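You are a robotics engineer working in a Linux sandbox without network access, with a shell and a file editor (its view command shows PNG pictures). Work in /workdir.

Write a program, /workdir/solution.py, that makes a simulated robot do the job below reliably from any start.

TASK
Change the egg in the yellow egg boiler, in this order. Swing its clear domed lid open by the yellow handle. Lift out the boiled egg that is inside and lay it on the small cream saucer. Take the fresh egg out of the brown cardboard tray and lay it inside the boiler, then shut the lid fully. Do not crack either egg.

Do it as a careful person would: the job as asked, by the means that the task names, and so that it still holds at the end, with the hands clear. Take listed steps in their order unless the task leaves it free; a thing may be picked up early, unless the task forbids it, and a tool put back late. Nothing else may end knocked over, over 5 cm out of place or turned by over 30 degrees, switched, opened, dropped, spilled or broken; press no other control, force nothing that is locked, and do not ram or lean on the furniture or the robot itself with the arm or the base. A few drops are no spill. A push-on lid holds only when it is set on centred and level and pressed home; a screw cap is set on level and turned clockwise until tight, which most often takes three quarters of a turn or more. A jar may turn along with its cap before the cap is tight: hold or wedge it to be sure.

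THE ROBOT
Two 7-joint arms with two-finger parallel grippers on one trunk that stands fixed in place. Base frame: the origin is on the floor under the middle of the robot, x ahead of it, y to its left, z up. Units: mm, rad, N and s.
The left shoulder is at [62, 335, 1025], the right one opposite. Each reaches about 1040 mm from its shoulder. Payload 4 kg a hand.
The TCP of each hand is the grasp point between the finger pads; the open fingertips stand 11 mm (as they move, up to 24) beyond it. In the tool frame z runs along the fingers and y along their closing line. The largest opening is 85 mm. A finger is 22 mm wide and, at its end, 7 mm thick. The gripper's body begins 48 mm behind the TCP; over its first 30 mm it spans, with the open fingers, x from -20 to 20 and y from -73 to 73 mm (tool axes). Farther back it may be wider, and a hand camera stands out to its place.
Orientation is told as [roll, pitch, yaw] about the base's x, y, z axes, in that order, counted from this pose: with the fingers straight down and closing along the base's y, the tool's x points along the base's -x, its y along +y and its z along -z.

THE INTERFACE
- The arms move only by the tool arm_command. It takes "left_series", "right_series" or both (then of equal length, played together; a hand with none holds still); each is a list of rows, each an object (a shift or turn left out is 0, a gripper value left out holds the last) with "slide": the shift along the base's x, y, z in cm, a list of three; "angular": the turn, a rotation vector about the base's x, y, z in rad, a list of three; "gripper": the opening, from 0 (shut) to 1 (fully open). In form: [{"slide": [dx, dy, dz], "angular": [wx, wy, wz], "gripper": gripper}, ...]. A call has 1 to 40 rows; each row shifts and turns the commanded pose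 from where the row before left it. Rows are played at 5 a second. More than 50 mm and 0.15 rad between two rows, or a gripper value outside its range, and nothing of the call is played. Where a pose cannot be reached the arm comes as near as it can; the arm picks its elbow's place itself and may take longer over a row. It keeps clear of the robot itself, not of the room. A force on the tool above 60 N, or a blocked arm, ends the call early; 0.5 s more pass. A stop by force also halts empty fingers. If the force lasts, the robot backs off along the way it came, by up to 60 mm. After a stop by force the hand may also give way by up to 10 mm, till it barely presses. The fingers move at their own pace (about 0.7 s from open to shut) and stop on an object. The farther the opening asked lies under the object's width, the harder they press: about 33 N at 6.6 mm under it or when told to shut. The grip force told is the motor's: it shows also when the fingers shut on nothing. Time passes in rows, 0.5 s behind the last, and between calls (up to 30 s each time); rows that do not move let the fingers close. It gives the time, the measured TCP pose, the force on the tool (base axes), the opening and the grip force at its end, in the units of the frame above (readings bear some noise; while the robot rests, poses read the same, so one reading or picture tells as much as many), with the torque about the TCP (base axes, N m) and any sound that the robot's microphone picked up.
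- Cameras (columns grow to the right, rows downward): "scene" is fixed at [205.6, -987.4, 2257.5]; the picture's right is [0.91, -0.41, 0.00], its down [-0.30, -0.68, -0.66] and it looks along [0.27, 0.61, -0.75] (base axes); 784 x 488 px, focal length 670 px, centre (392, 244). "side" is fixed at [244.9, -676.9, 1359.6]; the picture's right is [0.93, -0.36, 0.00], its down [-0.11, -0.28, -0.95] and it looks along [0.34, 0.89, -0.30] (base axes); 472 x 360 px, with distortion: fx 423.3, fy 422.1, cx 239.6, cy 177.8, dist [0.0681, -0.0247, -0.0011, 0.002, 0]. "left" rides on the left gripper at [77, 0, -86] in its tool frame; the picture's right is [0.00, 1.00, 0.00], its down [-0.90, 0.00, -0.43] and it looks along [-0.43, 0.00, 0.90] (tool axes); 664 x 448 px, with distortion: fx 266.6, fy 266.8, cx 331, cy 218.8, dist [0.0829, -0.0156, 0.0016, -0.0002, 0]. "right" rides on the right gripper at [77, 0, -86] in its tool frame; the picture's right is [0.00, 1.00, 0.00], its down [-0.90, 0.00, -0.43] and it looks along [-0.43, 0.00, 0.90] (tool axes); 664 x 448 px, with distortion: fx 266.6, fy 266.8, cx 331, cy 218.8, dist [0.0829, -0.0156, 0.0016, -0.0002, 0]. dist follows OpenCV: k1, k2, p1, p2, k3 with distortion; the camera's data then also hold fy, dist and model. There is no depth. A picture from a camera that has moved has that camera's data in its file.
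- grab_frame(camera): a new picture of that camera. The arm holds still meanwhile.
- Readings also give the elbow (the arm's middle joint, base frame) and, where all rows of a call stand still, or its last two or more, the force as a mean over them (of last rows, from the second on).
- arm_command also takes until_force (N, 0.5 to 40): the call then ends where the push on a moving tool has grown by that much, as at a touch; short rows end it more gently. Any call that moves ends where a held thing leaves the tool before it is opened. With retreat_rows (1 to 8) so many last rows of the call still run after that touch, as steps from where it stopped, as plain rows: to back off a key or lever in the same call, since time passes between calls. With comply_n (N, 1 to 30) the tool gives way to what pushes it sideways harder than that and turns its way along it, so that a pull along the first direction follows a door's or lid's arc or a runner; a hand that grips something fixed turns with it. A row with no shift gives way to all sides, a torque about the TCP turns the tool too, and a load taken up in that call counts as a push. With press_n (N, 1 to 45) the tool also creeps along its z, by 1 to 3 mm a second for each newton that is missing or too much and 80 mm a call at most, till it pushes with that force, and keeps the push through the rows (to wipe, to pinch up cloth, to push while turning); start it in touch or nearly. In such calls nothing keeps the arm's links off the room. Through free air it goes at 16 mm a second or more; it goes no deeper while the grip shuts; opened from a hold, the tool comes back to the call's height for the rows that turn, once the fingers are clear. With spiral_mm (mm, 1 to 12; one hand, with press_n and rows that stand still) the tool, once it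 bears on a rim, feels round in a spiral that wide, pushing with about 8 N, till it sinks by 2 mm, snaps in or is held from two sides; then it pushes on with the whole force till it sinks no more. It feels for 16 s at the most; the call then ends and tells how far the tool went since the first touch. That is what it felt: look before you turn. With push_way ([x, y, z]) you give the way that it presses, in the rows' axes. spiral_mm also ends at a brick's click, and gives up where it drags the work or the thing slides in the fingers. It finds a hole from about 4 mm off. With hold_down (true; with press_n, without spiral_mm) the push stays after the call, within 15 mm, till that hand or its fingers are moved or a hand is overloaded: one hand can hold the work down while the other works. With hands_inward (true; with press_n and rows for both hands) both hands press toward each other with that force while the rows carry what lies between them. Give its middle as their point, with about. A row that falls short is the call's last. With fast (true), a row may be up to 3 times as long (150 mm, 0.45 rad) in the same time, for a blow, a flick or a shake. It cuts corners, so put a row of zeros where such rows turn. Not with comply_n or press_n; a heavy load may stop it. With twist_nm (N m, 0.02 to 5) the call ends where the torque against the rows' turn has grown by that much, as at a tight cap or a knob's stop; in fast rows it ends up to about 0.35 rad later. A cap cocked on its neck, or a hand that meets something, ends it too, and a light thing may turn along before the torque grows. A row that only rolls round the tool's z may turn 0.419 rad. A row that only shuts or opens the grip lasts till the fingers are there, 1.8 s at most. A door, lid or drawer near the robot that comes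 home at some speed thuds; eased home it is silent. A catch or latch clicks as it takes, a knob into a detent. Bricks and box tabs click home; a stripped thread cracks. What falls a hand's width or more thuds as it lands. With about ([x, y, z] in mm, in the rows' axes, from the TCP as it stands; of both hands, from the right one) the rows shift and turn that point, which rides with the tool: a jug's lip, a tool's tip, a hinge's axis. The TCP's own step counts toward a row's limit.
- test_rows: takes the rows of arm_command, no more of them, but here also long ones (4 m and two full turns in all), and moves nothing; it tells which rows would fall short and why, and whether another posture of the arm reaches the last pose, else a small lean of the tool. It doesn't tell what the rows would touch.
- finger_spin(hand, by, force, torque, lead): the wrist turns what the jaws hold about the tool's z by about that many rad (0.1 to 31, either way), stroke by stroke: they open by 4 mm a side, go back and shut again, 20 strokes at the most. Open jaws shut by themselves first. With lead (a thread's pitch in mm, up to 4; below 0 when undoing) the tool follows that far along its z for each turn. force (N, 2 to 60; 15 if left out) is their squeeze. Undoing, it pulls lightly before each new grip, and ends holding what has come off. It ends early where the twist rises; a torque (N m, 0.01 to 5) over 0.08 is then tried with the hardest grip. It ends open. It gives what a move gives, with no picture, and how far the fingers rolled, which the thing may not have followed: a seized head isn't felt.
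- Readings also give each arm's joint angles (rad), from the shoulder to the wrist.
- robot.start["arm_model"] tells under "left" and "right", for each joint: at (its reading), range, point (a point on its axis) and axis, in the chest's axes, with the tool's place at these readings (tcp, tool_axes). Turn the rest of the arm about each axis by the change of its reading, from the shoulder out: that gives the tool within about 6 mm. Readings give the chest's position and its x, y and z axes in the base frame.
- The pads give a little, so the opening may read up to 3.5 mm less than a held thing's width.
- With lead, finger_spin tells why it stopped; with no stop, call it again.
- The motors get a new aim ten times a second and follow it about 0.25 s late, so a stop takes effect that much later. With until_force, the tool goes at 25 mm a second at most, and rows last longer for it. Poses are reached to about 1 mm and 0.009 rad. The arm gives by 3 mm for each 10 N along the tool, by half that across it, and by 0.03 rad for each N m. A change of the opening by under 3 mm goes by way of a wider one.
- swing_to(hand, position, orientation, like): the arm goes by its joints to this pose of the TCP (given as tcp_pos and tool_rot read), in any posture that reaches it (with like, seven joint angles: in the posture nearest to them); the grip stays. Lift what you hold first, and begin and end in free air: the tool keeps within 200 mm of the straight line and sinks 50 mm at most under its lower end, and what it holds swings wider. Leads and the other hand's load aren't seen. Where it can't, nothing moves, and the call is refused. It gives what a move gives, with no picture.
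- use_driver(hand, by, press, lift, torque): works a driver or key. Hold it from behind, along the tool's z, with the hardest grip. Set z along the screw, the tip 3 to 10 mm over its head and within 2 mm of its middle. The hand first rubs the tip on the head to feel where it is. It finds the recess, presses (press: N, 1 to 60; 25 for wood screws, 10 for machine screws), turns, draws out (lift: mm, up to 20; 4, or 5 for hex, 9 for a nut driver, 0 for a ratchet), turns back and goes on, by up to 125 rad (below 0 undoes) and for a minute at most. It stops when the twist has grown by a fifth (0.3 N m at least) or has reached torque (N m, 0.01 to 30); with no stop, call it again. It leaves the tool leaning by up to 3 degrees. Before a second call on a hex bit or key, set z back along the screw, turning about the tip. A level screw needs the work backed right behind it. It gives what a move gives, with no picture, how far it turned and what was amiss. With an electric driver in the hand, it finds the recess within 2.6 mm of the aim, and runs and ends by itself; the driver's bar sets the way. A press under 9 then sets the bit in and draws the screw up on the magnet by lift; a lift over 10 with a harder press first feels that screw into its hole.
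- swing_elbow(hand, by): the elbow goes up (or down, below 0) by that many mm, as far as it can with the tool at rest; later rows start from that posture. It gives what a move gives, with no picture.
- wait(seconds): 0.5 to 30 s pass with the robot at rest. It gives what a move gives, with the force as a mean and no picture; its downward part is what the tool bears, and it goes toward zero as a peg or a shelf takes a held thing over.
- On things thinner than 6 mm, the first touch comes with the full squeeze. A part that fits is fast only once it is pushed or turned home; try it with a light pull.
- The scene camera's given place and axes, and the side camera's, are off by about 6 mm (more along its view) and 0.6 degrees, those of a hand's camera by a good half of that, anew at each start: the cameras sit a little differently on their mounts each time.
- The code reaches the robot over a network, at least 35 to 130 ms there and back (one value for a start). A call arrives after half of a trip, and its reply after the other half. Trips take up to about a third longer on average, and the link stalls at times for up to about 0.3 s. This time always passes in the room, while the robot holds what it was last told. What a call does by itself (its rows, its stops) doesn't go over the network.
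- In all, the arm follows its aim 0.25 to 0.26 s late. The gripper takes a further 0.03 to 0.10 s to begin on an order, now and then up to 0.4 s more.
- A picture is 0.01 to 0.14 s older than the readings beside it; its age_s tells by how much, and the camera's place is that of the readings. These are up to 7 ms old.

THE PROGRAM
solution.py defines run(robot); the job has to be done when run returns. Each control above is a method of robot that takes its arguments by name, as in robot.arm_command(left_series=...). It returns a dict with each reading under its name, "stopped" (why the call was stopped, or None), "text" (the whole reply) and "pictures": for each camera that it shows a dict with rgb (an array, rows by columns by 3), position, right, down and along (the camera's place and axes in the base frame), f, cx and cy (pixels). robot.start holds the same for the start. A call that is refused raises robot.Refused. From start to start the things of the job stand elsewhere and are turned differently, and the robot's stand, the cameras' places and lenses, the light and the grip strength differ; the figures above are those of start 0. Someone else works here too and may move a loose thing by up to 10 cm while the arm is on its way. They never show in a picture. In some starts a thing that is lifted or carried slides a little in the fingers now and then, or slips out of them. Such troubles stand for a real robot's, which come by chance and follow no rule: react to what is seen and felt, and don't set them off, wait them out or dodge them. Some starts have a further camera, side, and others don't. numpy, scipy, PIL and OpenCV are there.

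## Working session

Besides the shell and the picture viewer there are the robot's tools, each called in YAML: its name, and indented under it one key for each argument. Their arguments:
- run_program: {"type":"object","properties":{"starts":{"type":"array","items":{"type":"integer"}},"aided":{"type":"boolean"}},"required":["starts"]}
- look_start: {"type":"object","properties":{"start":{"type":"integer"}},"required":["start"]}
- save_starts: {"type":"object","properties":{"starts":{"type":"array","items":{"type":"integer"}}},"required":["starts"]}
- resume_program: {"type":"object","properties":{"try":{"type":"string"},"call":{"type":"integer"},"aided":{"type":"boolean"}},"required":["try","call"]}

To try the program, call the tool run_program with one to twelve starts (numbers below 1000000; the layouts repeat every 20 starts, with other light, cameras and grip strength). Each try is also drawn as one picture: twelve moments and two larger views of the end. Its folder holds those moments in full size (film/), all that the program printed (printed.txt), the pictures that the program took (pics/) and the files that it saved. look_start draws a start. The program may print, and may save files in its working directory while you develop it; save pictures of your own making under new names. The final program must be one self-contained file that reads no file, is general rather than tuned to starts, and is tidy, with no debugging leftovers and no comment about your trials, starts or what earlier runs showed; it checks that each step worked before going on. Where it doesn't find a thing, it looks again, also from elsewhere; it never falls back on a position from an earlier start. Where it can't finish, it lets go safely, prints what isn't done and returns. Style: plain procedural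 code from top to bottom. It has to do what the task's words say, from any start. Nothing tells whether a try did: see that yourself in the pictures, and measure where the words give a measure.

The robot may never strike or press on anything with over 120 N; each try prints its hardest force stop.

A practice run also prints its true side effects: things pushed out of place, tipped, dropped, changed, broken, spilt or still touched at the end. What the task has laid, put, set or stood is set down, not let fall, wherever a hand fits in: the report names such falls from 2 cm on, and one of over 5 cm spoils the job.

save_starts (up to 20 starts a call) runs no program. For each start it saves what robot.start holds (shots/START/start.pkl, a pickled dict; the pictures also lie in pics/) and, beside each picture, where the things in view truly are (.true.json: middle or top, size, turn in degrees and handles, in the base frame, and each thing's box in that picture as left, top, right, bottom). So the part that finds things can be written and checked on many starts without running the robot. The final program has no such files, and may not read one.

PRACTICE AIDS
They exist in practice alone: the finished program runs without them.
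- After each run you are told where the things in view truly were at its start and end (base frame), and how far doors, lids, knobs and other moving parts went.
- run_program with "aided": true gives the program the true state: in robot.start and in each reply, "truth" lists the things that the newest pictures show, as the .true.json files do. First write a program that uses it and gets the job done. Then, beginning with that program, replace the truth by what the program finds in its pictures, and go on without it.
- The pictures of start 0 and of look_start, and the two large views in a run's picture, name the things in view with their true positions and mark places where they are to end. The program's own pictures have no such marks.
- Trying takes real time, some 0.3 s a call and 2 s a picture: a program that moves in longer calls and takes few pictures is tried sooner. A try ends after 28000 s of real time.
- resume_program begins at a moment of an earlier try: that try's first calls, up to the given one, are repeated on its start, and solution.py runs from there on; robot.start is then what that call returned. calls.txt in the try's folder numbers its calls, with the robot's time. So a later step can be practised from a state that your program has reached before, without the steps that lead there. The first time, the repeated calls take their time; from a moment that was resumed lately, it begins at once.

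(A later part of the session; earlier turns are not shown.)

View /workdir/tmp/ends031.png

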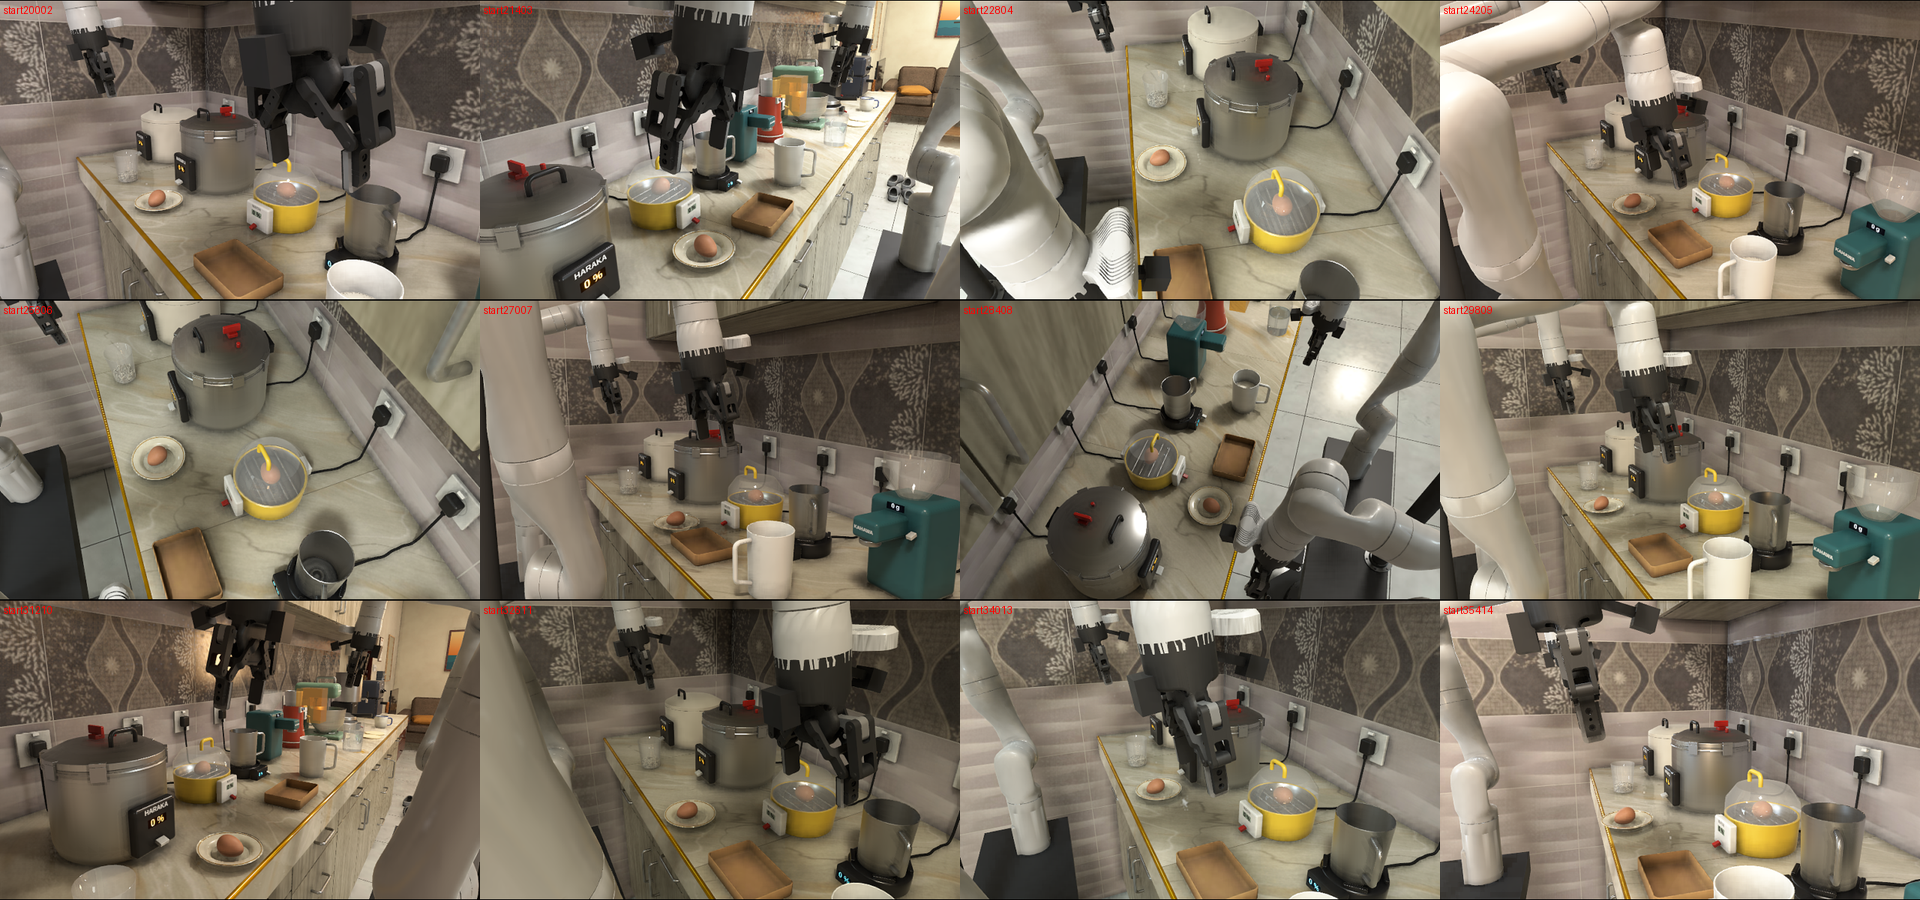

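View /workdir/runs/031_start34013/film.png

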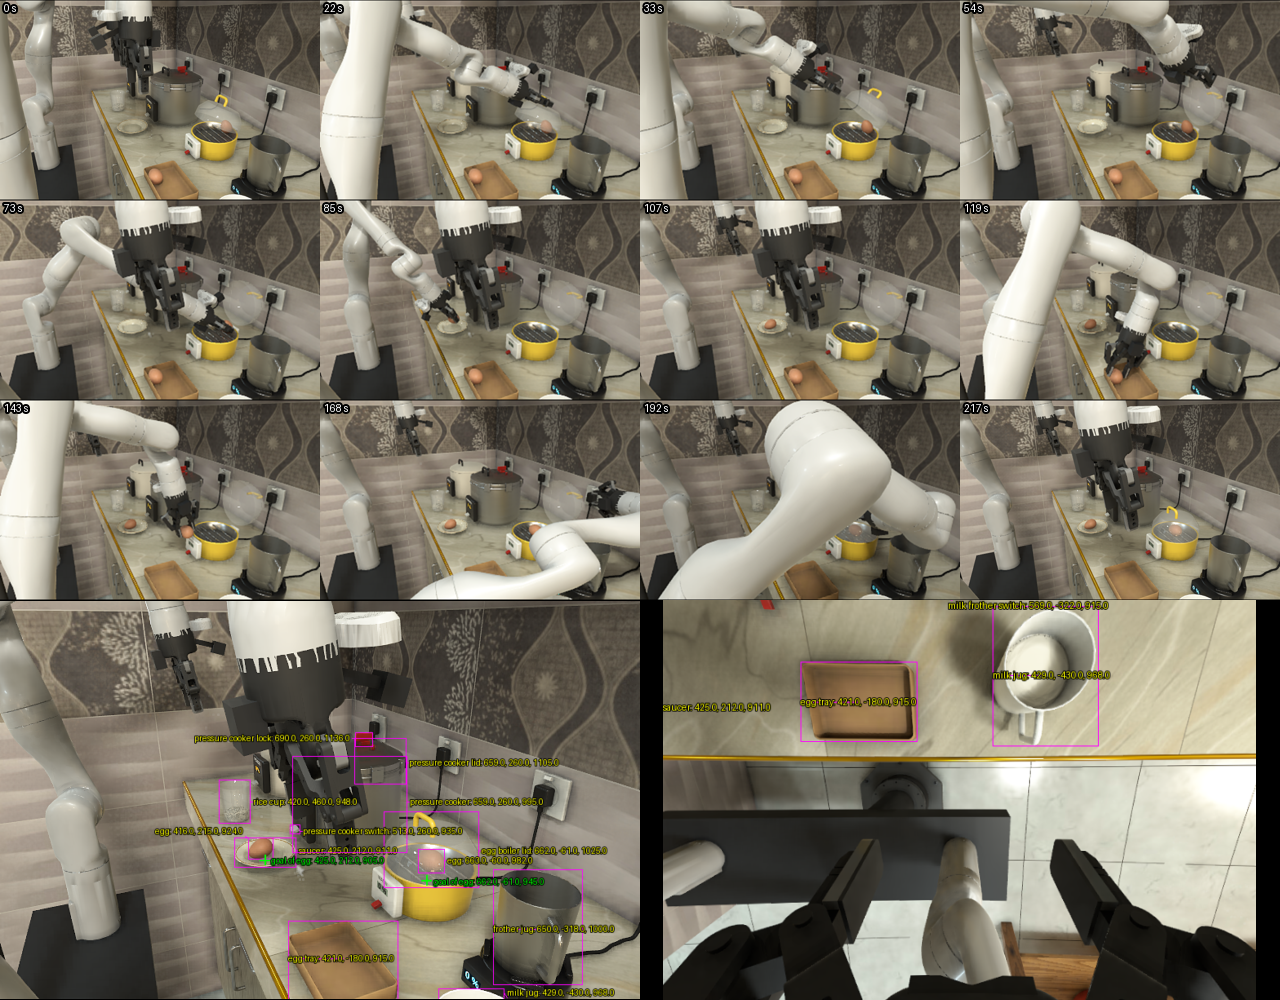

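run_program:
  starts: [41012,42415,43816,45217,46618,48019,49420,50821]

```text
start 41012: the program ran to its end; ended at 226 s after 113 calls; force stops 0; side effects: none; picture: runs/032_start41012/film.png
truly, at the start (base frame, mm): egg boiler lid middle [683.0, 40.0, 1058.0], turned to 22.7 degrees (shut 0.0, open 100.0); egg middle [715.0, 42.0, 984.0], turned 85.0 degrees; saucer top [418.0, 232.0, 905.0], turned -100.0 degrees; egg middle [389.0, -42.0, 924.0], turned -20.0 degrees; egg boiler top [660.0, 40.0, 945.0], turned -90.0 degrees; egg tray middle [420.0, -80.0, 915.0], turned 90.0 degrees; milk jug middle [429.0, -330.0, 968.0], turned -180.0 degrees; saucer middle [418.0, 232.0, 911.0], turned -100.0 degrees; frother jug middle [650.0, -218.0, 1000.0], turned -120.0 degrees; milk frother switch middle [569.0, -222.0, 915.0], turned to -0.0 degrees (shut 0.0, open 40.0); egg boiler switch middle [549.0, 40.0, 915.0], turned to -0.0 degrees (shut 0.0, open 40.0); pressure cooker lid middle [659.0, 360.0, 1105.0], turned to -0.0 degrees (shut 0.0, open 98.0); pressure cooker switch middle [513.0, 360.0, 935.0], turned to -0.0 degrees (shut 0.0, open 40.0); pressure cooker lock middle [690.0, 360.0, 1136.0], turned to 0.0 degrees (shut 0.0, open 90.0); milk frother middle [651.0, -200.0, 924.0], turned -90.0 degrees; egg boiler middle [659.0, 40.0, 938.0], turned -90.0 degrees
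truly, at the end (base frame, mm): egg boiler lid middle [660.0, 42.0, 1025.0], turned to -0.0 degrees (shut 0.0, open 100.0); egg middle [413.0, 231.0, 924.0], turned -80.0 degrees; saucer top [418.0, 232.0, 905.0], turned -100.0 degrees; egg middle [661.0, 42.0, 982.0], turned -2.0 degrees; egg boiler top [661.0, 42.0, 945.0], turned -88.0 degrees; milk jug middle [429.0, -330.0, 968.0], turned -180.0 degrees; pressure cooker switch middle [513.0, 360.0, 935.0], turned to -0.0 degrees (shut 0.0, open 40.0); saucer middle [418.0, 232.0, 911.0], turned -100.0 degrees; pressure cooker lid middle [659.0, 360.0, 1105.0], turned to -0.0 degrees (shut 0.0, open 98.0); rice cup middle [420.0, 560.0, 948.0], turned 90.0 degrees; pressure cooker lock middle [690.0, 360.0, 1136.0], turned to 0.0 degrees (shut 0.0, open 90.0); coffee grinder switch middle [639.0, -506.0, 1045.0], turned to -0.0 degrees (shut 0.0, open 40.0); milk frother switch middle [569.0, -222.0, 915.0], turned to -0.0 degrees (shut 0.0, open 40.0); pressure cooker middle [659.0, 360.0, 995.0], turned -90.0 degrees; egg tray middle [420.0, -80.0, 915.0], turned 90.0 degrees; frother jug middle [650.0, -218.0, 1000.0], turned -120.0 degrees
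truly, parts that move: egg boiler lid turns from 0 (shut) to 100 (open) degrees: 22.7 at the start, -0 to 89.5 on the way, -0 at the end; milk frother switch turns from 0 (shut) to 40 (open) degrees: -0 at the start, -0 to -0 on the way, -0 at the end; egg boiler switch turns from 0 (shut) to 40 (open) degrees: -0 at the start, -0 to -0 on the way, -0 at the end; pressure cooker lid turns from 0 (shut) to 98 (open) degrees: -0 at the start, -0 to -0 on the way, -0 at the end; pressure cooker switch turns from 0 (shut) to 40 (open) degrees: -0 at the start, -0 to -0 on the way, -0 at the end; pressure cooker lock turns from 0 (shut) to 90 (open) degrees: 0 at the start, 0 to 0 on the way, 0 at the end; egg boiler socket switch turns from 0 (shut) to 40 (open) degrees: 40 at the start, 40 to 40 on the way, 40 at the end; milk frother socket switch turns from 0 (shut) to 40 (open) degrees: 40 at the start, 40 to 40 on the way, 40 at the end
The egg is changed and the lid is shut.

start 42415: the program ran to its end; ended at 218 s after 111 calls; force stops 0; side effects: none; picture: runs/032_start42415/film.png
truly, at the start (base frame, mm): egg boiler lid middle [683.0, -10.0, 1058.0], turned to 22.7 degrees (shut 0.0, open 100.0); egg middle [715.0, -9.0, 984.0], turned 85.0 degrees; saucer top [401.0, 91.0, 905.0], turned -174.0 degrees; egg middle [389.0, -93.0, 924.0], turned -20.0 degrees; egg boiler top [660.0, -10.0, 945.0], turned -90.0 degrees; saucer middle [401.0, 91.0, 911.0], turned -174.0 degrees; egg tray middle [420.0, -130.0, 915.0], turned 90.0 degrees; pressure cooker lid middle [659.0, 310.0, 1105.0], turned to -0.0 degrees (shut 0.0, open 98.0); milk jug middle [429.0, -380.0, 968.0], turned -180.0 degrees; pressure cooker switch middle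 [513.0, 310.0, 935.0], turned to -0.0 degrees (shut 0.0, open 40.0); pressure cooker lock middle [690.0, 310.0, 1136.0], turned to 0.0 degrees (shut 0.0, open 90.0); egg boiler switch middle [549.0, -10.0, 915.0], turned to -0.0 degrees (shut 0.0, open 40.0); frother jug middle [650.0, -268.0, 1000.0], turned -120.0 degrees; milk frother switch middle [569.0, -272.0, 915.0], turned to -0.0 degrees (shut 0.0, open 40.0)
truly, at the end (base frame, mm): egg boiler lid middle [661.0, -11.0, 1025.0], turned to -0.0 degrees (shut 0.0, open 100.0); egg middle [397.0, 90.0, 925.0], turned -106.0 degrees; saucer top [401.0, 91.0, 905.0], turned -174.0 degrees; egg middle [660.0, -12.0, 982.0], turned -8.0 degrees; egg boiler top [661.0, -11.0, 945.0], turned -91.0 degrees; milk jug middle [429.0, -380.0, 968.0], turned -180.0 degrees; rice cup middle [420.0, 510.0, 948.0], turned 90.0 degrees; pressure cooker switch middle [513.0, 310.0, 935.0], turned to -0.0 degrees (shut 0.0, open 40.0); pressure cooker lid middle [659.0, 310.0, 1105.0], turned to -0.0 degrees (shut 0.0, open 98.0); pressure cooker lock middle [690.0, 310.0, 1136.0], turned to 0.0 degrees (shut 0.0, open 90.0); egg tray middle [420.0, -130.0, 915.0], turned 90.0 degrees; milk frother switch middle [569.0, -272.0, 915.0], turned to -0.0 degrees (shut 0.0, open 40.0); saucer middle [401.0, 91.0, 911.0], turned -174.0 degrees; frother jug middle [650.0, -268.0, 1000.0], turned -120.0 degrees; pressure cooker middle [659.0, 310.0, 995.0], turned -90.0 degrees
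truly, parts that move: egg boiler lid turns from 0 (shut) to 100 (open) degrees: 22.7 at the start, -0 to 88.9 on the way, -0 at the end; pressure cooker lid turns from 0 (shut) to 98 (open) degrees: -0 at the start, -0 to -0 on the way, -0 at the end; pressure cooker switch turns from 0 (shut) to 40 (open) degrees: -0 at the start, -0 to -0 on the way, -0 at the end; pressure cooker lock turns from 0 (shut) to 90 (open) degrees: 0 at the start, 0 to 0 on the way, 0 at the end; egg boiler switch turns from 0 (shut) to 40 (open) degrees: -0 at the start, -0 to -0 on the way, -0 at the end; milk frother switch turns from 0 (shut) to 40 (open) degrees: -0 at the start, -0 to -0 on the way, -0 at the end; egg boiler socket switch turns from 0 (shut) to 40 (open) degrees: 40 at the start, 40 to 40 on the way, 40 at the end; milk frother socket switch turns from 0 (shut) to 40 (open) degrees: 40 at the start, 40 to 40 on the way, 40 at the end
The egg is changed and the lid is shut.

start 43816: the program ran to its end; ended at 230 s after 114 calls; force stops 0; side effects: none; picture: runs/032_start43816/film.png
truly, at the start (base frame, mm): egg boiler lid middle [733.0, -10.0, 1058.0], turned to 22.7 degrees (shut 0.0, open 100.0); egg middle [765.0, -8.0, 984.0], turned 85.0 degrees; saucer top [459.0, 264.0, 905.0], turned 95.0 degrees; egg middle [439.0, -92.0, 924.0], turned -20.0 degrees; egg boiler top [710.0, -10.0, 945.0], turned -90.0 degrees; egg tray middle [470.0, -130.0, 915.0], turned 90.0 degrees; saucer middle [459.0, 264.0, 911.0], turned 95.0 degrees; milk jug middle [479.0, -380.0, 968.0], turned -180.0 degrees; egg boiler switch middle [599.0, -10.0, 915.0], turned to -0.0 degrees (shut 0.0, open 40.0); pressure cooker switch middle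 [563.0, 310.0, 935.0], turned to -0.0 degrees (shut 0.0, open 40.0); pressure cooker lid middle [709.0, 310.0, 1105.0], turned to -0.0 degrees (shut 0.0, open 98.0); milk frother switch middle [619.0, -272.0, 915.0], turned to -0.0 degrees (shut 0.0, open 40.0); pressure cooker lock middle [740.0, 310.0, 1136.0], turned to 0.0 degrees (shut 0.0, open 90.0); frother jug middle [700.0, -268.0, 1000.0], turned -120.0 degrees
truly, at the end (base frame, mm): egg boiler lid middle [710.0, -8.0, 1025.0], turned to -0.0 degrees (shut 0.0, open 100.0); egg middle [448.0, 262.0, 924.0], turned -70.0 degrees; saucer top [459.0, 264.0, 905.0], turned 95.0 degrees; egg middle [710.0, -8.0, 982.0], turned -3.0 degrees; egg boiler top [711.0, -8.0, 945.0], turned -89.0 degrees; milk jug middle [479.0, -380.0, 968.0], turned -180.0 degrees; saucer middle [459.0, 264.0, 911.0], turned 95.0 degrees; rice cup middle [470.0, 510.0, 948.0], turned 90.0 degrees; pressure cooker switch middle [563.0, 310.0, 935.0], turned to -0.0 degrees (shut 0.0, open 40.0); pressure cooker lid middle [709.0, 310.0, 1105.0], turned to -0.0 degrees (shut 0.0, open 98.0); egg tray middle [470.0, -130.0, 915.0], turned 90.0 degrees; pressure cooker lock middle [740.0, 310.0, 1136.0], turned to 0.0 degrees (shut 0.0, open 90.0); milk frother switch middle [619.0, -272.0, 915.0], turned to -0.0 degrees (shut 0.0, open 40.0)
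truly, parts that move: egg boiler lid turns from 0 (shut) to 100 (open) degrees: 22.7 at the start, -0 to 89.6 on the way, -0 at the end; egg boiler switch turns from 0 (shut) to 40 (open) degrees: -0 at the start, -0 to -0 on the way, -0 at the end; pressure cooker switch turns from 0 (shut) to 40 (open) degrees: -0 at the start, -0 to -0 on the way, -0 at the end; pressure cooker lid turns from 0 (shut) to 98 (open) degrees: -0 at the start, -0 to -0 on the way, -0 at the end; milk frother switch turns from 0 (shut) to 40 (open) degrees: -0 at the start, -0 to -0 on the way, -0 at the end; pressure cooker lock turns from 0 (shut) to 90 (open) degrees: 0 at the start, 0 to 0 on the way, 0 at the end; egg boiler socket switch turns from 0 (shut) to 40 (open) degrees: 40 at the start, 40 to 40 on the way, 40 at the end; milk frother socket switch turns from 0 (shut) to 40 (open) degrees: 40 at the start, 40 to 40 on the way, 40 at the end
The egg is changed and the lid is shut.

start 45217: the program ran to its end; ended at 227 s after 113 calls; force stops 0; side effects: none; picture: runs/032_start45217/film.png
truly, at the start (base frame, mm): egg boiler lid middle [683.0, -10.0, 1058.0], turned to 22.7 degrees (shut 0.0, open 100.0); egg middle [715.0, -9.0, 984.0], turned 85.0 degrees; saucer top [406.0, 71.0, 905.0], turned 70.0 degrees; egg middle [389.0, -93.0, 924.0], turned -20.0 degrees; egg boiler top [660.0, -10.0, 945.0], turned -90.0 degrees; saucer middle [406.0, 71.0, 911.0], turned 70.0 degrees; egg tray middle [420.0, -130.0, 915.0], turned 90.0 degrees; pressure cooker lid middle [659.0, 310.0, 1105.0], turned to -0.0 degrees (shut 0.0, open 98.0); pressure cooker switch middle [513.0, 310.0, 935.0], turned to -0.0 degrees (shut 0.0, open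 40.0); pressure cooker lock middle [690.0, 310.0, 1136.0], turned to 0.0 degrees (shut 0.0, open 90.0); milk jug middle [429.0, -380.0, 968.0], turned -180.0 degrees; egg boiler switch middle [549.0, -10.0, 915.0], turned to -0.0 degrees (shut 0.0, open 40.0); frother jug middle [650.0, -268.0, 1000.0], turned -120.0 degrees; milk frother switch middle [569.0, -272.0, 915.0], turned to -0.0 degrees (shut 0.0, open 40.0); pressure cooker middle [659.0, 310.0, 995.0], turned -90.0 degrees
truly, at the end (base frame, mm): egg boiler lid middle [661.0, -10.0, 1025.0], turned to -0.0 degrees (shut 0.0, open 100.0); egg middle [405.0, 79.0, 924.0], turned -109.0 degrees; saucer top [406.0, 71.0, 905.0], turned 70.0 degrees; egg middle [661.0, -7.0, 982.0], turned -6.0 degrees; egg boiler top [662.0, -10.0, 945.0], turned -88.0 degrees; milk jug middle [429.0, -380.0, 968.0], turned -180.0 degrees; rice cup middle [420.0, 510.0, 948.0], turned 90.0 degrees; pressure cooker switch middle [513.0, 310.0, 935.0], turned to -0.0 degrees (shut 0.0, open 40.0); pressure cooker lid middle [659.0, 310.0, 1105.0], turned to -0.0 degrees (shut 0.0, open 98.0); pressure cooker lock middle [690.0, 310.0, 1136.0], turned to 0.0 degrees (shut 0.0, open 90.0); egg tray middle [420.0, -130.0, 915.0], turned 90.0 degrees; milk frother switch middle [569.0, -272.0, 915.0], turned to -0.0 degrees (shut 0.0, open 40.0); frother jug middle [650.0, -268.0, 1000.0], turned -120.0 degrees; coffee grinder switch middle [639.0, -556.0, 1045.0], turned to -0.0 degrees (shut 0.0, open 40.0); pressure cooker middle [659.0, 310.0, 995.0], turned -90.0 degrees; saucer middle [406.0, 71.0, 911.0], turned 70.0 degrees
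truly, parts that move: egg boiler lid turns from 0 (shut) to 100 (open) degrees: 22.7 at the start, 0 to 89.8 on the way, -0 at the end; pressure cooker lid turns from 0 (shut) to 98 (open) degrees: -0 at the start, -0 to -0 on the way, -0 at the end; pressure cooker switch turns from 0 (shut) to 40 (open) degrees: -0 at the start, -0 to -0 on the way, -0 at the end; pressure cooker lock turns from 0 (shut) to 90 (open) degrees: 0 at the start, 0 to 0 on the way, 0 at the end; egg boiler switch turns from 0 (shut) to 40 (open) degrees: -0 at the start, -0 to -0 on the way, -0 at the end; milk frother switch turns from 0 (shut) to 40 (open) degrees: -0 at the start, -0 to -0 on the way, -0 at the end; egg boiler socket switch turns from 0 (shut) to 40 (open) degrees: 40 at the start, 40 to 40 on the way, 40 at the end; milk frother socket switch turns from 0 (shut) to 40 (open) degrees: 40 at the start, 40 to 40 on the way, 40 at the end
The egg is changed and the lid is shut.

start 46618: the program ran to its end; ended at 221 s after 111 calls; force stops 0; side effects: none; picture: runs/032_start46618/film.png
truly, at the start (base frame, mm): egg boiler lid middle [683.0, -10.0, 1058.0], turned to 22.7 degrees (shut 0.0, open 100.0); egg middle [715.0, -8.0, 984.0], turned 85.0 degrees; saucer top [404.0, 277.0, 905.0], turned -43.0 degrees; egg middle [389.0, -92.0, 924.0], turned -20.0 degrees; egg boiler top [660.0, -10.0, 945.0], turned -90.0 degrees; egg tray middle [420.0, -130.0, 915.0], turned 90.0 degrees; saucer middle [404.0, 277.0, 911.0], turned -43.0 degrees; milk jug middle [429.0, -380.0, 968.0], turned -180.0 degrees; pressure cooker lid middle [659.0, 310.0, 1105.0], turned to -0.0 degrees (shut 0.0, open 98.0); pressure cooker switch middle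 [513.0, 310.0, 935.0], turned to -0.0 degrees (shut 0.0, open 40.0); pressure cooker lock middle [690.0, 310.0, 1136.0], turned to 0.0 degrees (shut 0.0, open 90.0); egg boiler switch middle [549.0, -10.0, 915.0], turned to -0.0 degrees (shut 0.0, open 40.0); milk frother switch middle [569.0, -272.0, 915.0], turned to -0.0 degrees (shut 0.0, open 40.0); frother jug middle [650.0, -268.0, 1000.0], turned -120.0 degrees; pressure cooker middle [659.0, 310.0, 995.0], turned -90.0 degrees; milk frother middle [651.0, -250.0, 924.0], turned -90.0 degrees
truly, at the end (base frame, mm): egg boiler lid middle [661.0, -9.0, 1025.0], turned to -0.0 degrees (shut 0.0, open 100.0); egg middle [398.0, 277.0, 924.0], turned -75.0 degrees; saucer top [404.0, 277.0, 905.0], turned -43.0 degrees; egg middle [662.0, -9.0, 981.0], turned -15.0 degrees; egg boiler top [662.0, -9.0, 945.0], turned -90.0 degrees; milk jug middle [429.0, -380.0, 968.0], turned -180.0 degrees; saucer middle [404.0, 277.0, 911.0], turned -43.0 degrees; rice cup middle [420.0, 510.0, 948.0], turned 90.0 degrees; pressure cooker switch middle [513.0, 310.0, 935.0], turned to -0.0 degrees (shut 0.0, open 40.0); pressure cooker lid middle [659.0, 310.0, 1105.0], turned to -0.0 degrees (shut 0.0, open 98.0); pressure cooker lock middle [690.0, 310.0, 1136.0], turned to 0.0 degrees (shut 0.0, open 90.0); egg tray middle [420.0, -130.0, 915.0], turned 90.0 degrees; milk frother switch middle [569.0, -272.0, 915.0], turned to -0.0 degrees (shut 0.0, open 40.0); frother jug middle [650.0, -268.0, 1000.0], turned -120.0 degrees; pressure cooker middle [659.0, 310.0, 995.0], turned -90.0 degrees; coffee grinder switch middle [639.0, -556.0, 1045.0], turned to -0.0 degrees (shut 0.0, open 40.0)
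truly, parts that move: egg boiler lid turns from 0 (shut) to 100 (open) degrees: 22.7 at the start, -0 to 89.3 on the way, -0 at the end; pressure cooker lid turns from 0 (shut) to 98 (open) degrees: -0 at the start, -0 to -0 on the way, -0 at the end; pressure cooker switch turns from 0 (shut) to 40 (open) degrees: -0 at the start, -0 to -0 on the way, -0 at the end; pressure cooker lock turns from 0 (shut) to 90 (open) degrees: 0 at the start, 0 to 0 on the way, 0 at the end; egg boiler switch turns from 0 (shut) to 40 (open) degrees: -0 at the start, -0 to -0 on the way, -0 at the end; milk frother switch turns from 0 (shut) to 40 (open) degrees: -0 at the start, -0 to -0 on the way, -0 at the end; egg boiler socket switch turns from 0 (shut) to 40 (open) degrees: 40 at the start, 40 to 40 on the way, 40 at the end; milk frother socket switch turns from 0 (shut) to 40 (open) degrees: 40 at the start, 40 to 40 on the way, 40 at the end
The egg is changed and the lid is shut.

start 48019: the program ran to its end; ended at 220 s after 111 calls; force stops 0; side effects: none; picture: runs/032_start48019/film.png
truly, at the start (base frame, mm): egg boiler lid middle [733.0, -10.0, 1058.0], turned to 22.7 degrees (shut 0.0, open 100.0); egg middle [765.0, -9.0, 984.0], turned 85.0 degrees; saucer top [451.0, 264.0, 905.0], turned -178.0 degrees; egg middle [439.0, -93.0, 924.0], turned -20.0 degrees; egg boiler top [710.0, -10.0, 945.0], turned -90.0 degrees; egg tray middle [470.0, -130.0, 915.0], turned 90.0 degrees; saucer middle [451.0, 264.0, 911.0], turned -178.0 degrees; milk jug middle [479.0, -380.0, 968.0], turned -180.0 degrees; pressure cooker switch middle [563.0, 310.0, 935.0], turned to -0.0 degrees (shut 0.0, open 40.0); pressure cooker lid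 middle [709.0, 310.0, 1105.0], turned to -0.0 degrees (shut 0.0, open 98.0); egg boiler switch middle [599.0, -10.0, 915.0], turned to -0.0 degrees (shut 0.0, open 40.0); pressure cooker lock middle [740.0, 310.0, 1136.0], turned to 0.0 degrees (shut 0.0, open 90.0); milk frother switch middle [619.0, -272.0, 915.0], turned to -0.0 degrees (shut 0.0, open 40.0); frother jug middle [700.0, -268.0, 1000.0], turned -120.0 degrees
truly, at the end (base frame, mm): egg boiler lid middle [710.0, -9.0, 1025.0], turned to -0.0 degrees (shut 0.0, open 100.0); egg middle [444.0, 265.0, 924.0], turned -80.0 degrees; saucer top [451.0, 264.0, 905.0], turned -178.0 degrees; egg middle [711.0, -8.0, 981.0], turned -11.0 degrees; egg boiler top [711.0, -9.0, 945.0], turned -88.0 degrees; milk jug middle [479.0, -380.0, 968.0], turned -180.0 degrees; saucer middle [451.0, 264.0, 911.0], turned -178.0 degrees; rice cup middle [470.0, 510.0, 948.0], turned 90.0 degrees; pressure cooker switch middle [563.0, 310.0, 935.0], turned to -0.0 degrees (shut 0.0, open 40.0); egg tray middle [470.0, -130.0, 915.0], turned 90.0 degrees; pressure cooker lid middle [709.0, 310.0, 1105.0], turned to -0.0 degrees (shut 0.0, open 98.0); milk frother switch middle [619.0, -272.0, 915.0], turned to -0.0 degrees (shut 0.0, open 40.0); pressure cooker lock middle [740.0, 310.0, 1136.0], turned to 0.0 degrees (shut 0.0, open 90.0)
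truly, parts that move: egg boiler lid turns from 0 (shut) to 100 (open) degrees: 22.7 at the start, -0 to 88.5 on the way, -0 at the end; pressure cooker switch turns from 0 (shut) to 40 (open) degrees: -0 at the start, -0 to -0 on the way, -0 at the end; pressure cooker lid turns from 0 (shut) to 98 (open) degrees: -0 at the start, -0 to -0 on the way, -0 at the end; egg boiler switch turns from 0 (shut) to 40 (open) degrees: -0 at the start, -0 to -0 on the way, -0 at the end; pressure cooker lock turns from 0 (shut) to 90 (open) degrees: 0 at the start, 0 to 0 on the way, 0 at the end; milk frother switch turns from 0 (shut) to 40 (open) degrees: -0 at the start, -0 to -0 on the way, -0 at the end; egg boiler socket switch turns from 0 (shut) to 40 (open) degrees: 40 at the start, 40 to 40 on the way, 40 at the end; milk frother socket switch turns from 0 (shut) to 40 (open) degrees: 40 at the start, 40 to 40 on the way, 40 at the end
The egg is changed and the lid is shut.

start 49420: the program ran to its end; ended at 218 s after 109 calls; force stops 0; side effects: none; picture: runs/032_start49420/film.png
truly, at the start (base frame, mm): egg boiler lid middle [733.0, -10.0, 1058.0], turned to 22.7 degrees (shut 0.0, open 100.0); egg middle [765.0, -8.0, 984.0], turned 85.0 degrees; saucer top [462.0, 107.0, 905.0], turned -160.0 degrees; egg middle [439.0, -92.0, 924.0], turned -20.0 degrees; egg boiler top [710.0, -10.0, 945.0], turned -90.0 degrees; saucer middle [462.0, 107.0, 911.0], turned -160.0 degrees; egg tray middle [470.0, -130.0, 915.0], turned 90.0 degrees; milk jug middle [479.0, -380.0, 968.0], turned -180.0 degrees; pressure cooker switch middle [563.0, 310.0, 935.0], turned to -0.0 degrees (shut 0.0, open 40.0); pressure cooker lid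 middle [709.0, 310.0, 1105.0], turned to -0.0 degrees (shut 0.0, open 98.0); egg boiler switch middle [599.0, -10.0, 915.0], turned to -0.0 degrees (shut 0.0, open 40.0); pressure cooker lock middle [740.0, 310.0, 1136.0], turned to 0.0 degrees (shut 0.0, open 90.0); milk frother switch middle [619.0, -272.0, 915.0], turned to -0.0 degrees (shut 0.0, open 40.0)
truly, at the end (base frame, mm): egg boiler lid middle [710.0, -9.0, 1025.0], turned to -0.0 degrees (shut 0.0, open 100.0); egg middle [457.0, 112.0, 924.0], turned -102.0 degrees; saucer top [462.0, 107.0, 905.0], turned -160.0 degrees; egg middle [711.0, -9.0, 981.0], turned -9.0 degrees; milk jug middle [479.0, -380.0, 968.0], turned -180.0 degrees; rice cup middle [470.0, 510.0, 948.0], turned 90.0 degrees; pressure cooker switch middle [563.0, 310.0, 935.0], turned to -0.0 degrees (shut 0.0, open 40.0); pressure cooker lid middle [709.0, 310.0, 1105.0], turned to -0.0 degrees (shut 0.0, open 98.0); egg tray middle [470.0, -130.0, 915.0], turned 90.0 degrees; saucer middle [462.0, 107.0, 911.0], turned -160.0 degrees; pressure cooker lock middle [740.0, 310.0, 1136.0], turned to 0.0 degrees (shut 0.0, open 90.0); milk frother switch middle [619.0, -272.0, 915.0], turned to -0.0 degrees (shut 0.0, open 40.0)
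truly, parts that move: egg boiler lid turns from 0 (shut) to 100 (open) degrees: 22.7 at the start, -0 to 89 on the way, -0 at the end; pressure cooker switch turns from 0 (shut) to 40 (open) degrees: -0 at the start, -0 to -0 on the way, -0 at the end; pressure cooker lid turns from 0 (shut) to 98 (open) degrees: -0 at the start, -0 to -0 on the way, -0 at the end; egg boiler switch turns from 0 (shut) to 40 (open) degrees: -0 at the start, -0 to -0 on the way, -0 at the end; pressure cooker lock turns from 0 (shut) to 90 (open) degrees: 0 at the start, 0 to 0 on the way, 0 at the end; milk frother switch turns from 0 (shut) to 40 (open) degrees: -0 at the start, -0 to -0 on the way, -0 at the end; egg boiler socket switch turns from 0 (shut) to 40 (open) degrees: 40 at the start, 40 to 40 on the way, 40 at the end; milk frother socket switch turns from 0 (shut) to 40 (open) degrees: 40 at the start, 40 to 40 on the way, 40 at the end
The egg is changed and the lid is shut.

start 50821: the program ran to its end; ended at 221 s after 113 calls; force stops 0; side effects: none; picture: runs/032_start50821/film.png
truly, at the start (base frame, mm): egg boiler lid middle [683.0, -10.0, 1058.0], turned to 22.7 degrees (shut 0.0, open 100.0); egg middle [715.0, -9.0, 984.0], turned 85.0 degrees; saucer top [396.0, 209.0, 905.0], turned 109.0 degrees; egg middle [389.0, -93.0, 924.0], turned -20.0 degrees; egg boiler top [660.0, -10.0, 945.0], turned -90.0 degrees; saucer middle [396.0, 209.0, 911.0], turned 109.0 degrees; egg tray middle [420.0, -130.0, 915.0], turned 90.0 degrees; milk jug middle [429.0, -380.0, 968.0], turned -180.0 degrees; pressure cooker lid middle [659.0, 310.0, 1105.0], turned to -0.0 degrees (shut 0.0, open 98.0); pressure cooker switch middle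 [513.0, 310.0, 935.0], turned to -0.0 degrees (shut 0.0, open 40.0); pressure cooker lock middle [690.0, 310.0, 1136.0], turned to 0.0 degrees (shut 0.0, open 90.0); egg boiler switch middle [549.0, -10.0, 915.0], turned to -0.0 degrees (shut 0.0, open 40.0); milk frother switch middle [569.0, -272.0, 915.0], turned to -0.0 degrees (shut 0.0, open 40.0); frother jug middle [650.0, -268.0, 1000.0], turned -120.0 degrees; pressure cooker middle [659.0, 310.0, 995.0], turned -90.0 degrees
truly, at the end (base frame, mm): egg boiler lid middle [661.0, -10.0, 1025.0], turned to -0.0 degrees (shut 0.0, open 100.0); egg middle [397.0, 206.0, 925.0], turned -78.0 degrees; saucer top [396.0, 209.0, 905.0], turned 109.0 degrees; egg middle [662.0, -8.0, 981.0], turned -13.0 degrees; egg boiler top [662.0, -10.0, 945.0], turned -90.0 degrees; milk jug middle [429.0, -380.0, 968.0], turned -180.0 degrees; rice cup middle [420.0, 510.0, 948.0], turned 90.0 degrees; pressure cooker switch middle [513.0, 310.0, 935.0], turned to -0.0 degrees (shut 0.0, open 40.0); saucer middle [396.0, 209.0, 911.0], turned 109.0 degrees; pressure cooker lid middle [659.0, 310.0, 1105.0], turned to -0.0 degrees (shut 0.0, open 98.0); pressure cooker lock middle [690.0, 310.0, 1136.0], turned to 0.0 degrees (shut 0.0, open 90.0); egg tray middle [420.0, -130.0, 915.0], turned 90.0 degrees; milk frother switch middle [569.0, -272.0, 915.0], turned to -0.0 degrees (shut 0.0, open 40.0); frother jug middle [650.0, -268.0, 1000.0], turned -120.0 degrees; pressure cooker middle [659.0, 310.0, 995.0], turned -90.0 degrees; coffee grinder switch middle [639.0, -556.0, 1045.0], turned to -0.0 degrees (shut 0.0, open 40.0)
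truly, parts that move: egg boiler lid turns from 0 (shut) to 100 (open) degrees: 22.7 at the start, -0 to 89.1 on the way, -0 at the end; pressure cooker lid turns from 0 (shut) to 98 (open) degrees: -0 at the start, -0 to -0 on the way, -0 at the end; pressure cooker switch turns from 0 (shut) to 40 (open) degrees: -0 at the start, -0 to -0 on the way, -0 at the end; pressure cooker lock turns from 0 (shut) to 90 (open) degrees: 0 at the start, 0 to 0 on the way, 0 at the end; egg boiler switch turns from 0 (shut) to 40 (open) degrees: -0 at the start, -0 to -0 on the way, -0 at the end; milk frother switch turns from 0 (shut) to 40 (open) degrees: -0 at the start, -0 to -0 on the way, -0 at the end; egg boiler socket switch turns from 0 (shut) to 40 (open) degrees: 40 at the start, 40 to 40 on the way, 40 at the end; milk frother socket switch turns from 0 (shut) to 40 (open) degrees: 40 at the start, 40 to 40 on the way, 40 at the end
The egg is changed and the lid is shut.
```

```bash
cd /workdir && cmp solution.py runs/032_start50821/solution.py && echo same && cat runs/03[12]_*/printed.txt | sort | uniq -c && python - <<'E'
import glob
from PIL import Image, ImageDraw
ds=sorted(glob.glob('runs/032_*'))
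im=Image.new('RGB',(4*480,2*300))
for i,d in enumerate(ds):
    f=sorted(glob.glob(d+'/film/*.png'))[-1]
    t=Image.open(f).convert('RGB').resize((480,300),Image.LANCZOS); ImageDraw.Draw(t).text((4,4),d[9:],fill=(255,0,0))
    im.paste(t,(i%4*480,i//4*300))
im.save('tmp/ends032.png')
E
```

```text
same
     20 The egg is changed and the lid is shut.
```

View /workdir/tmp/ends032.png

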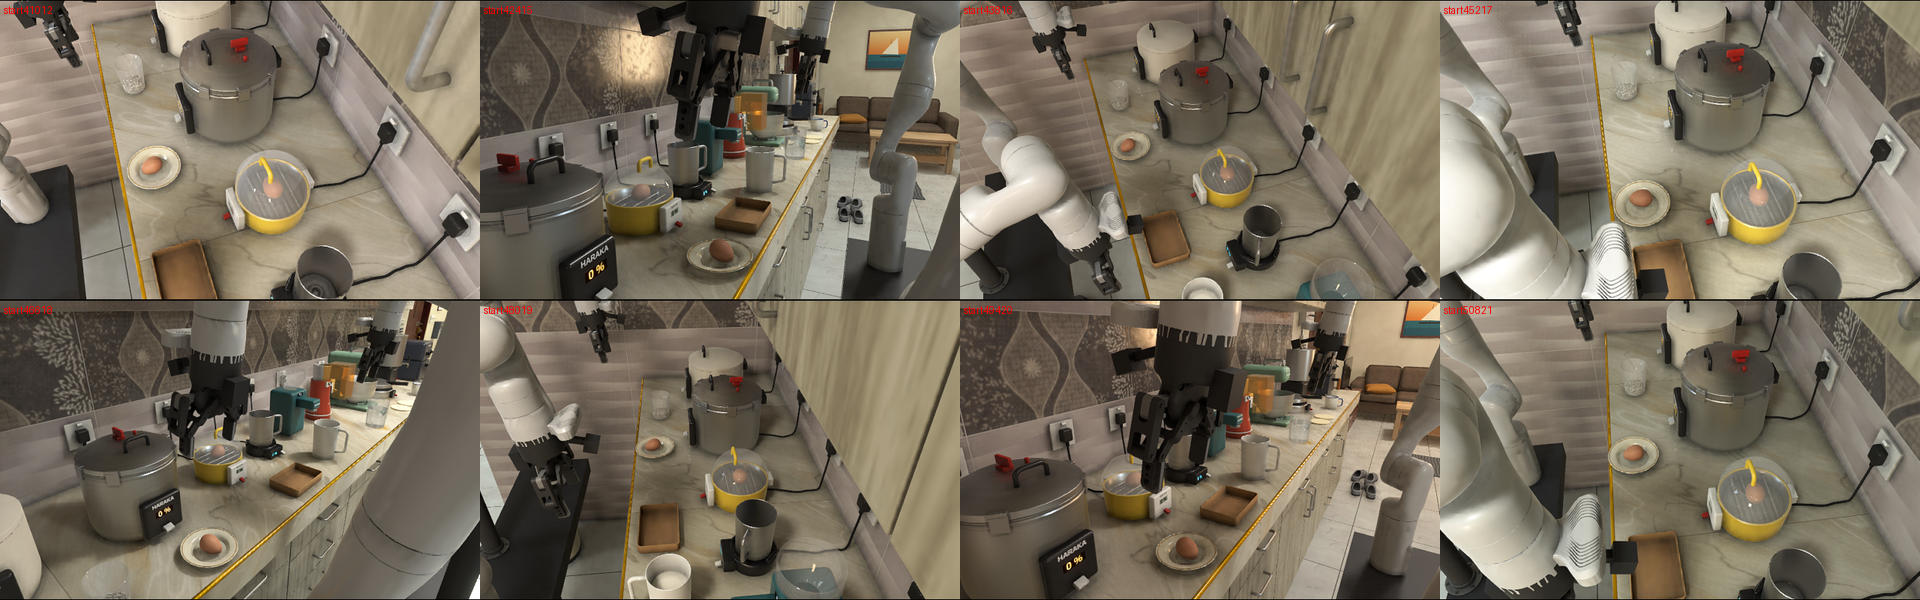

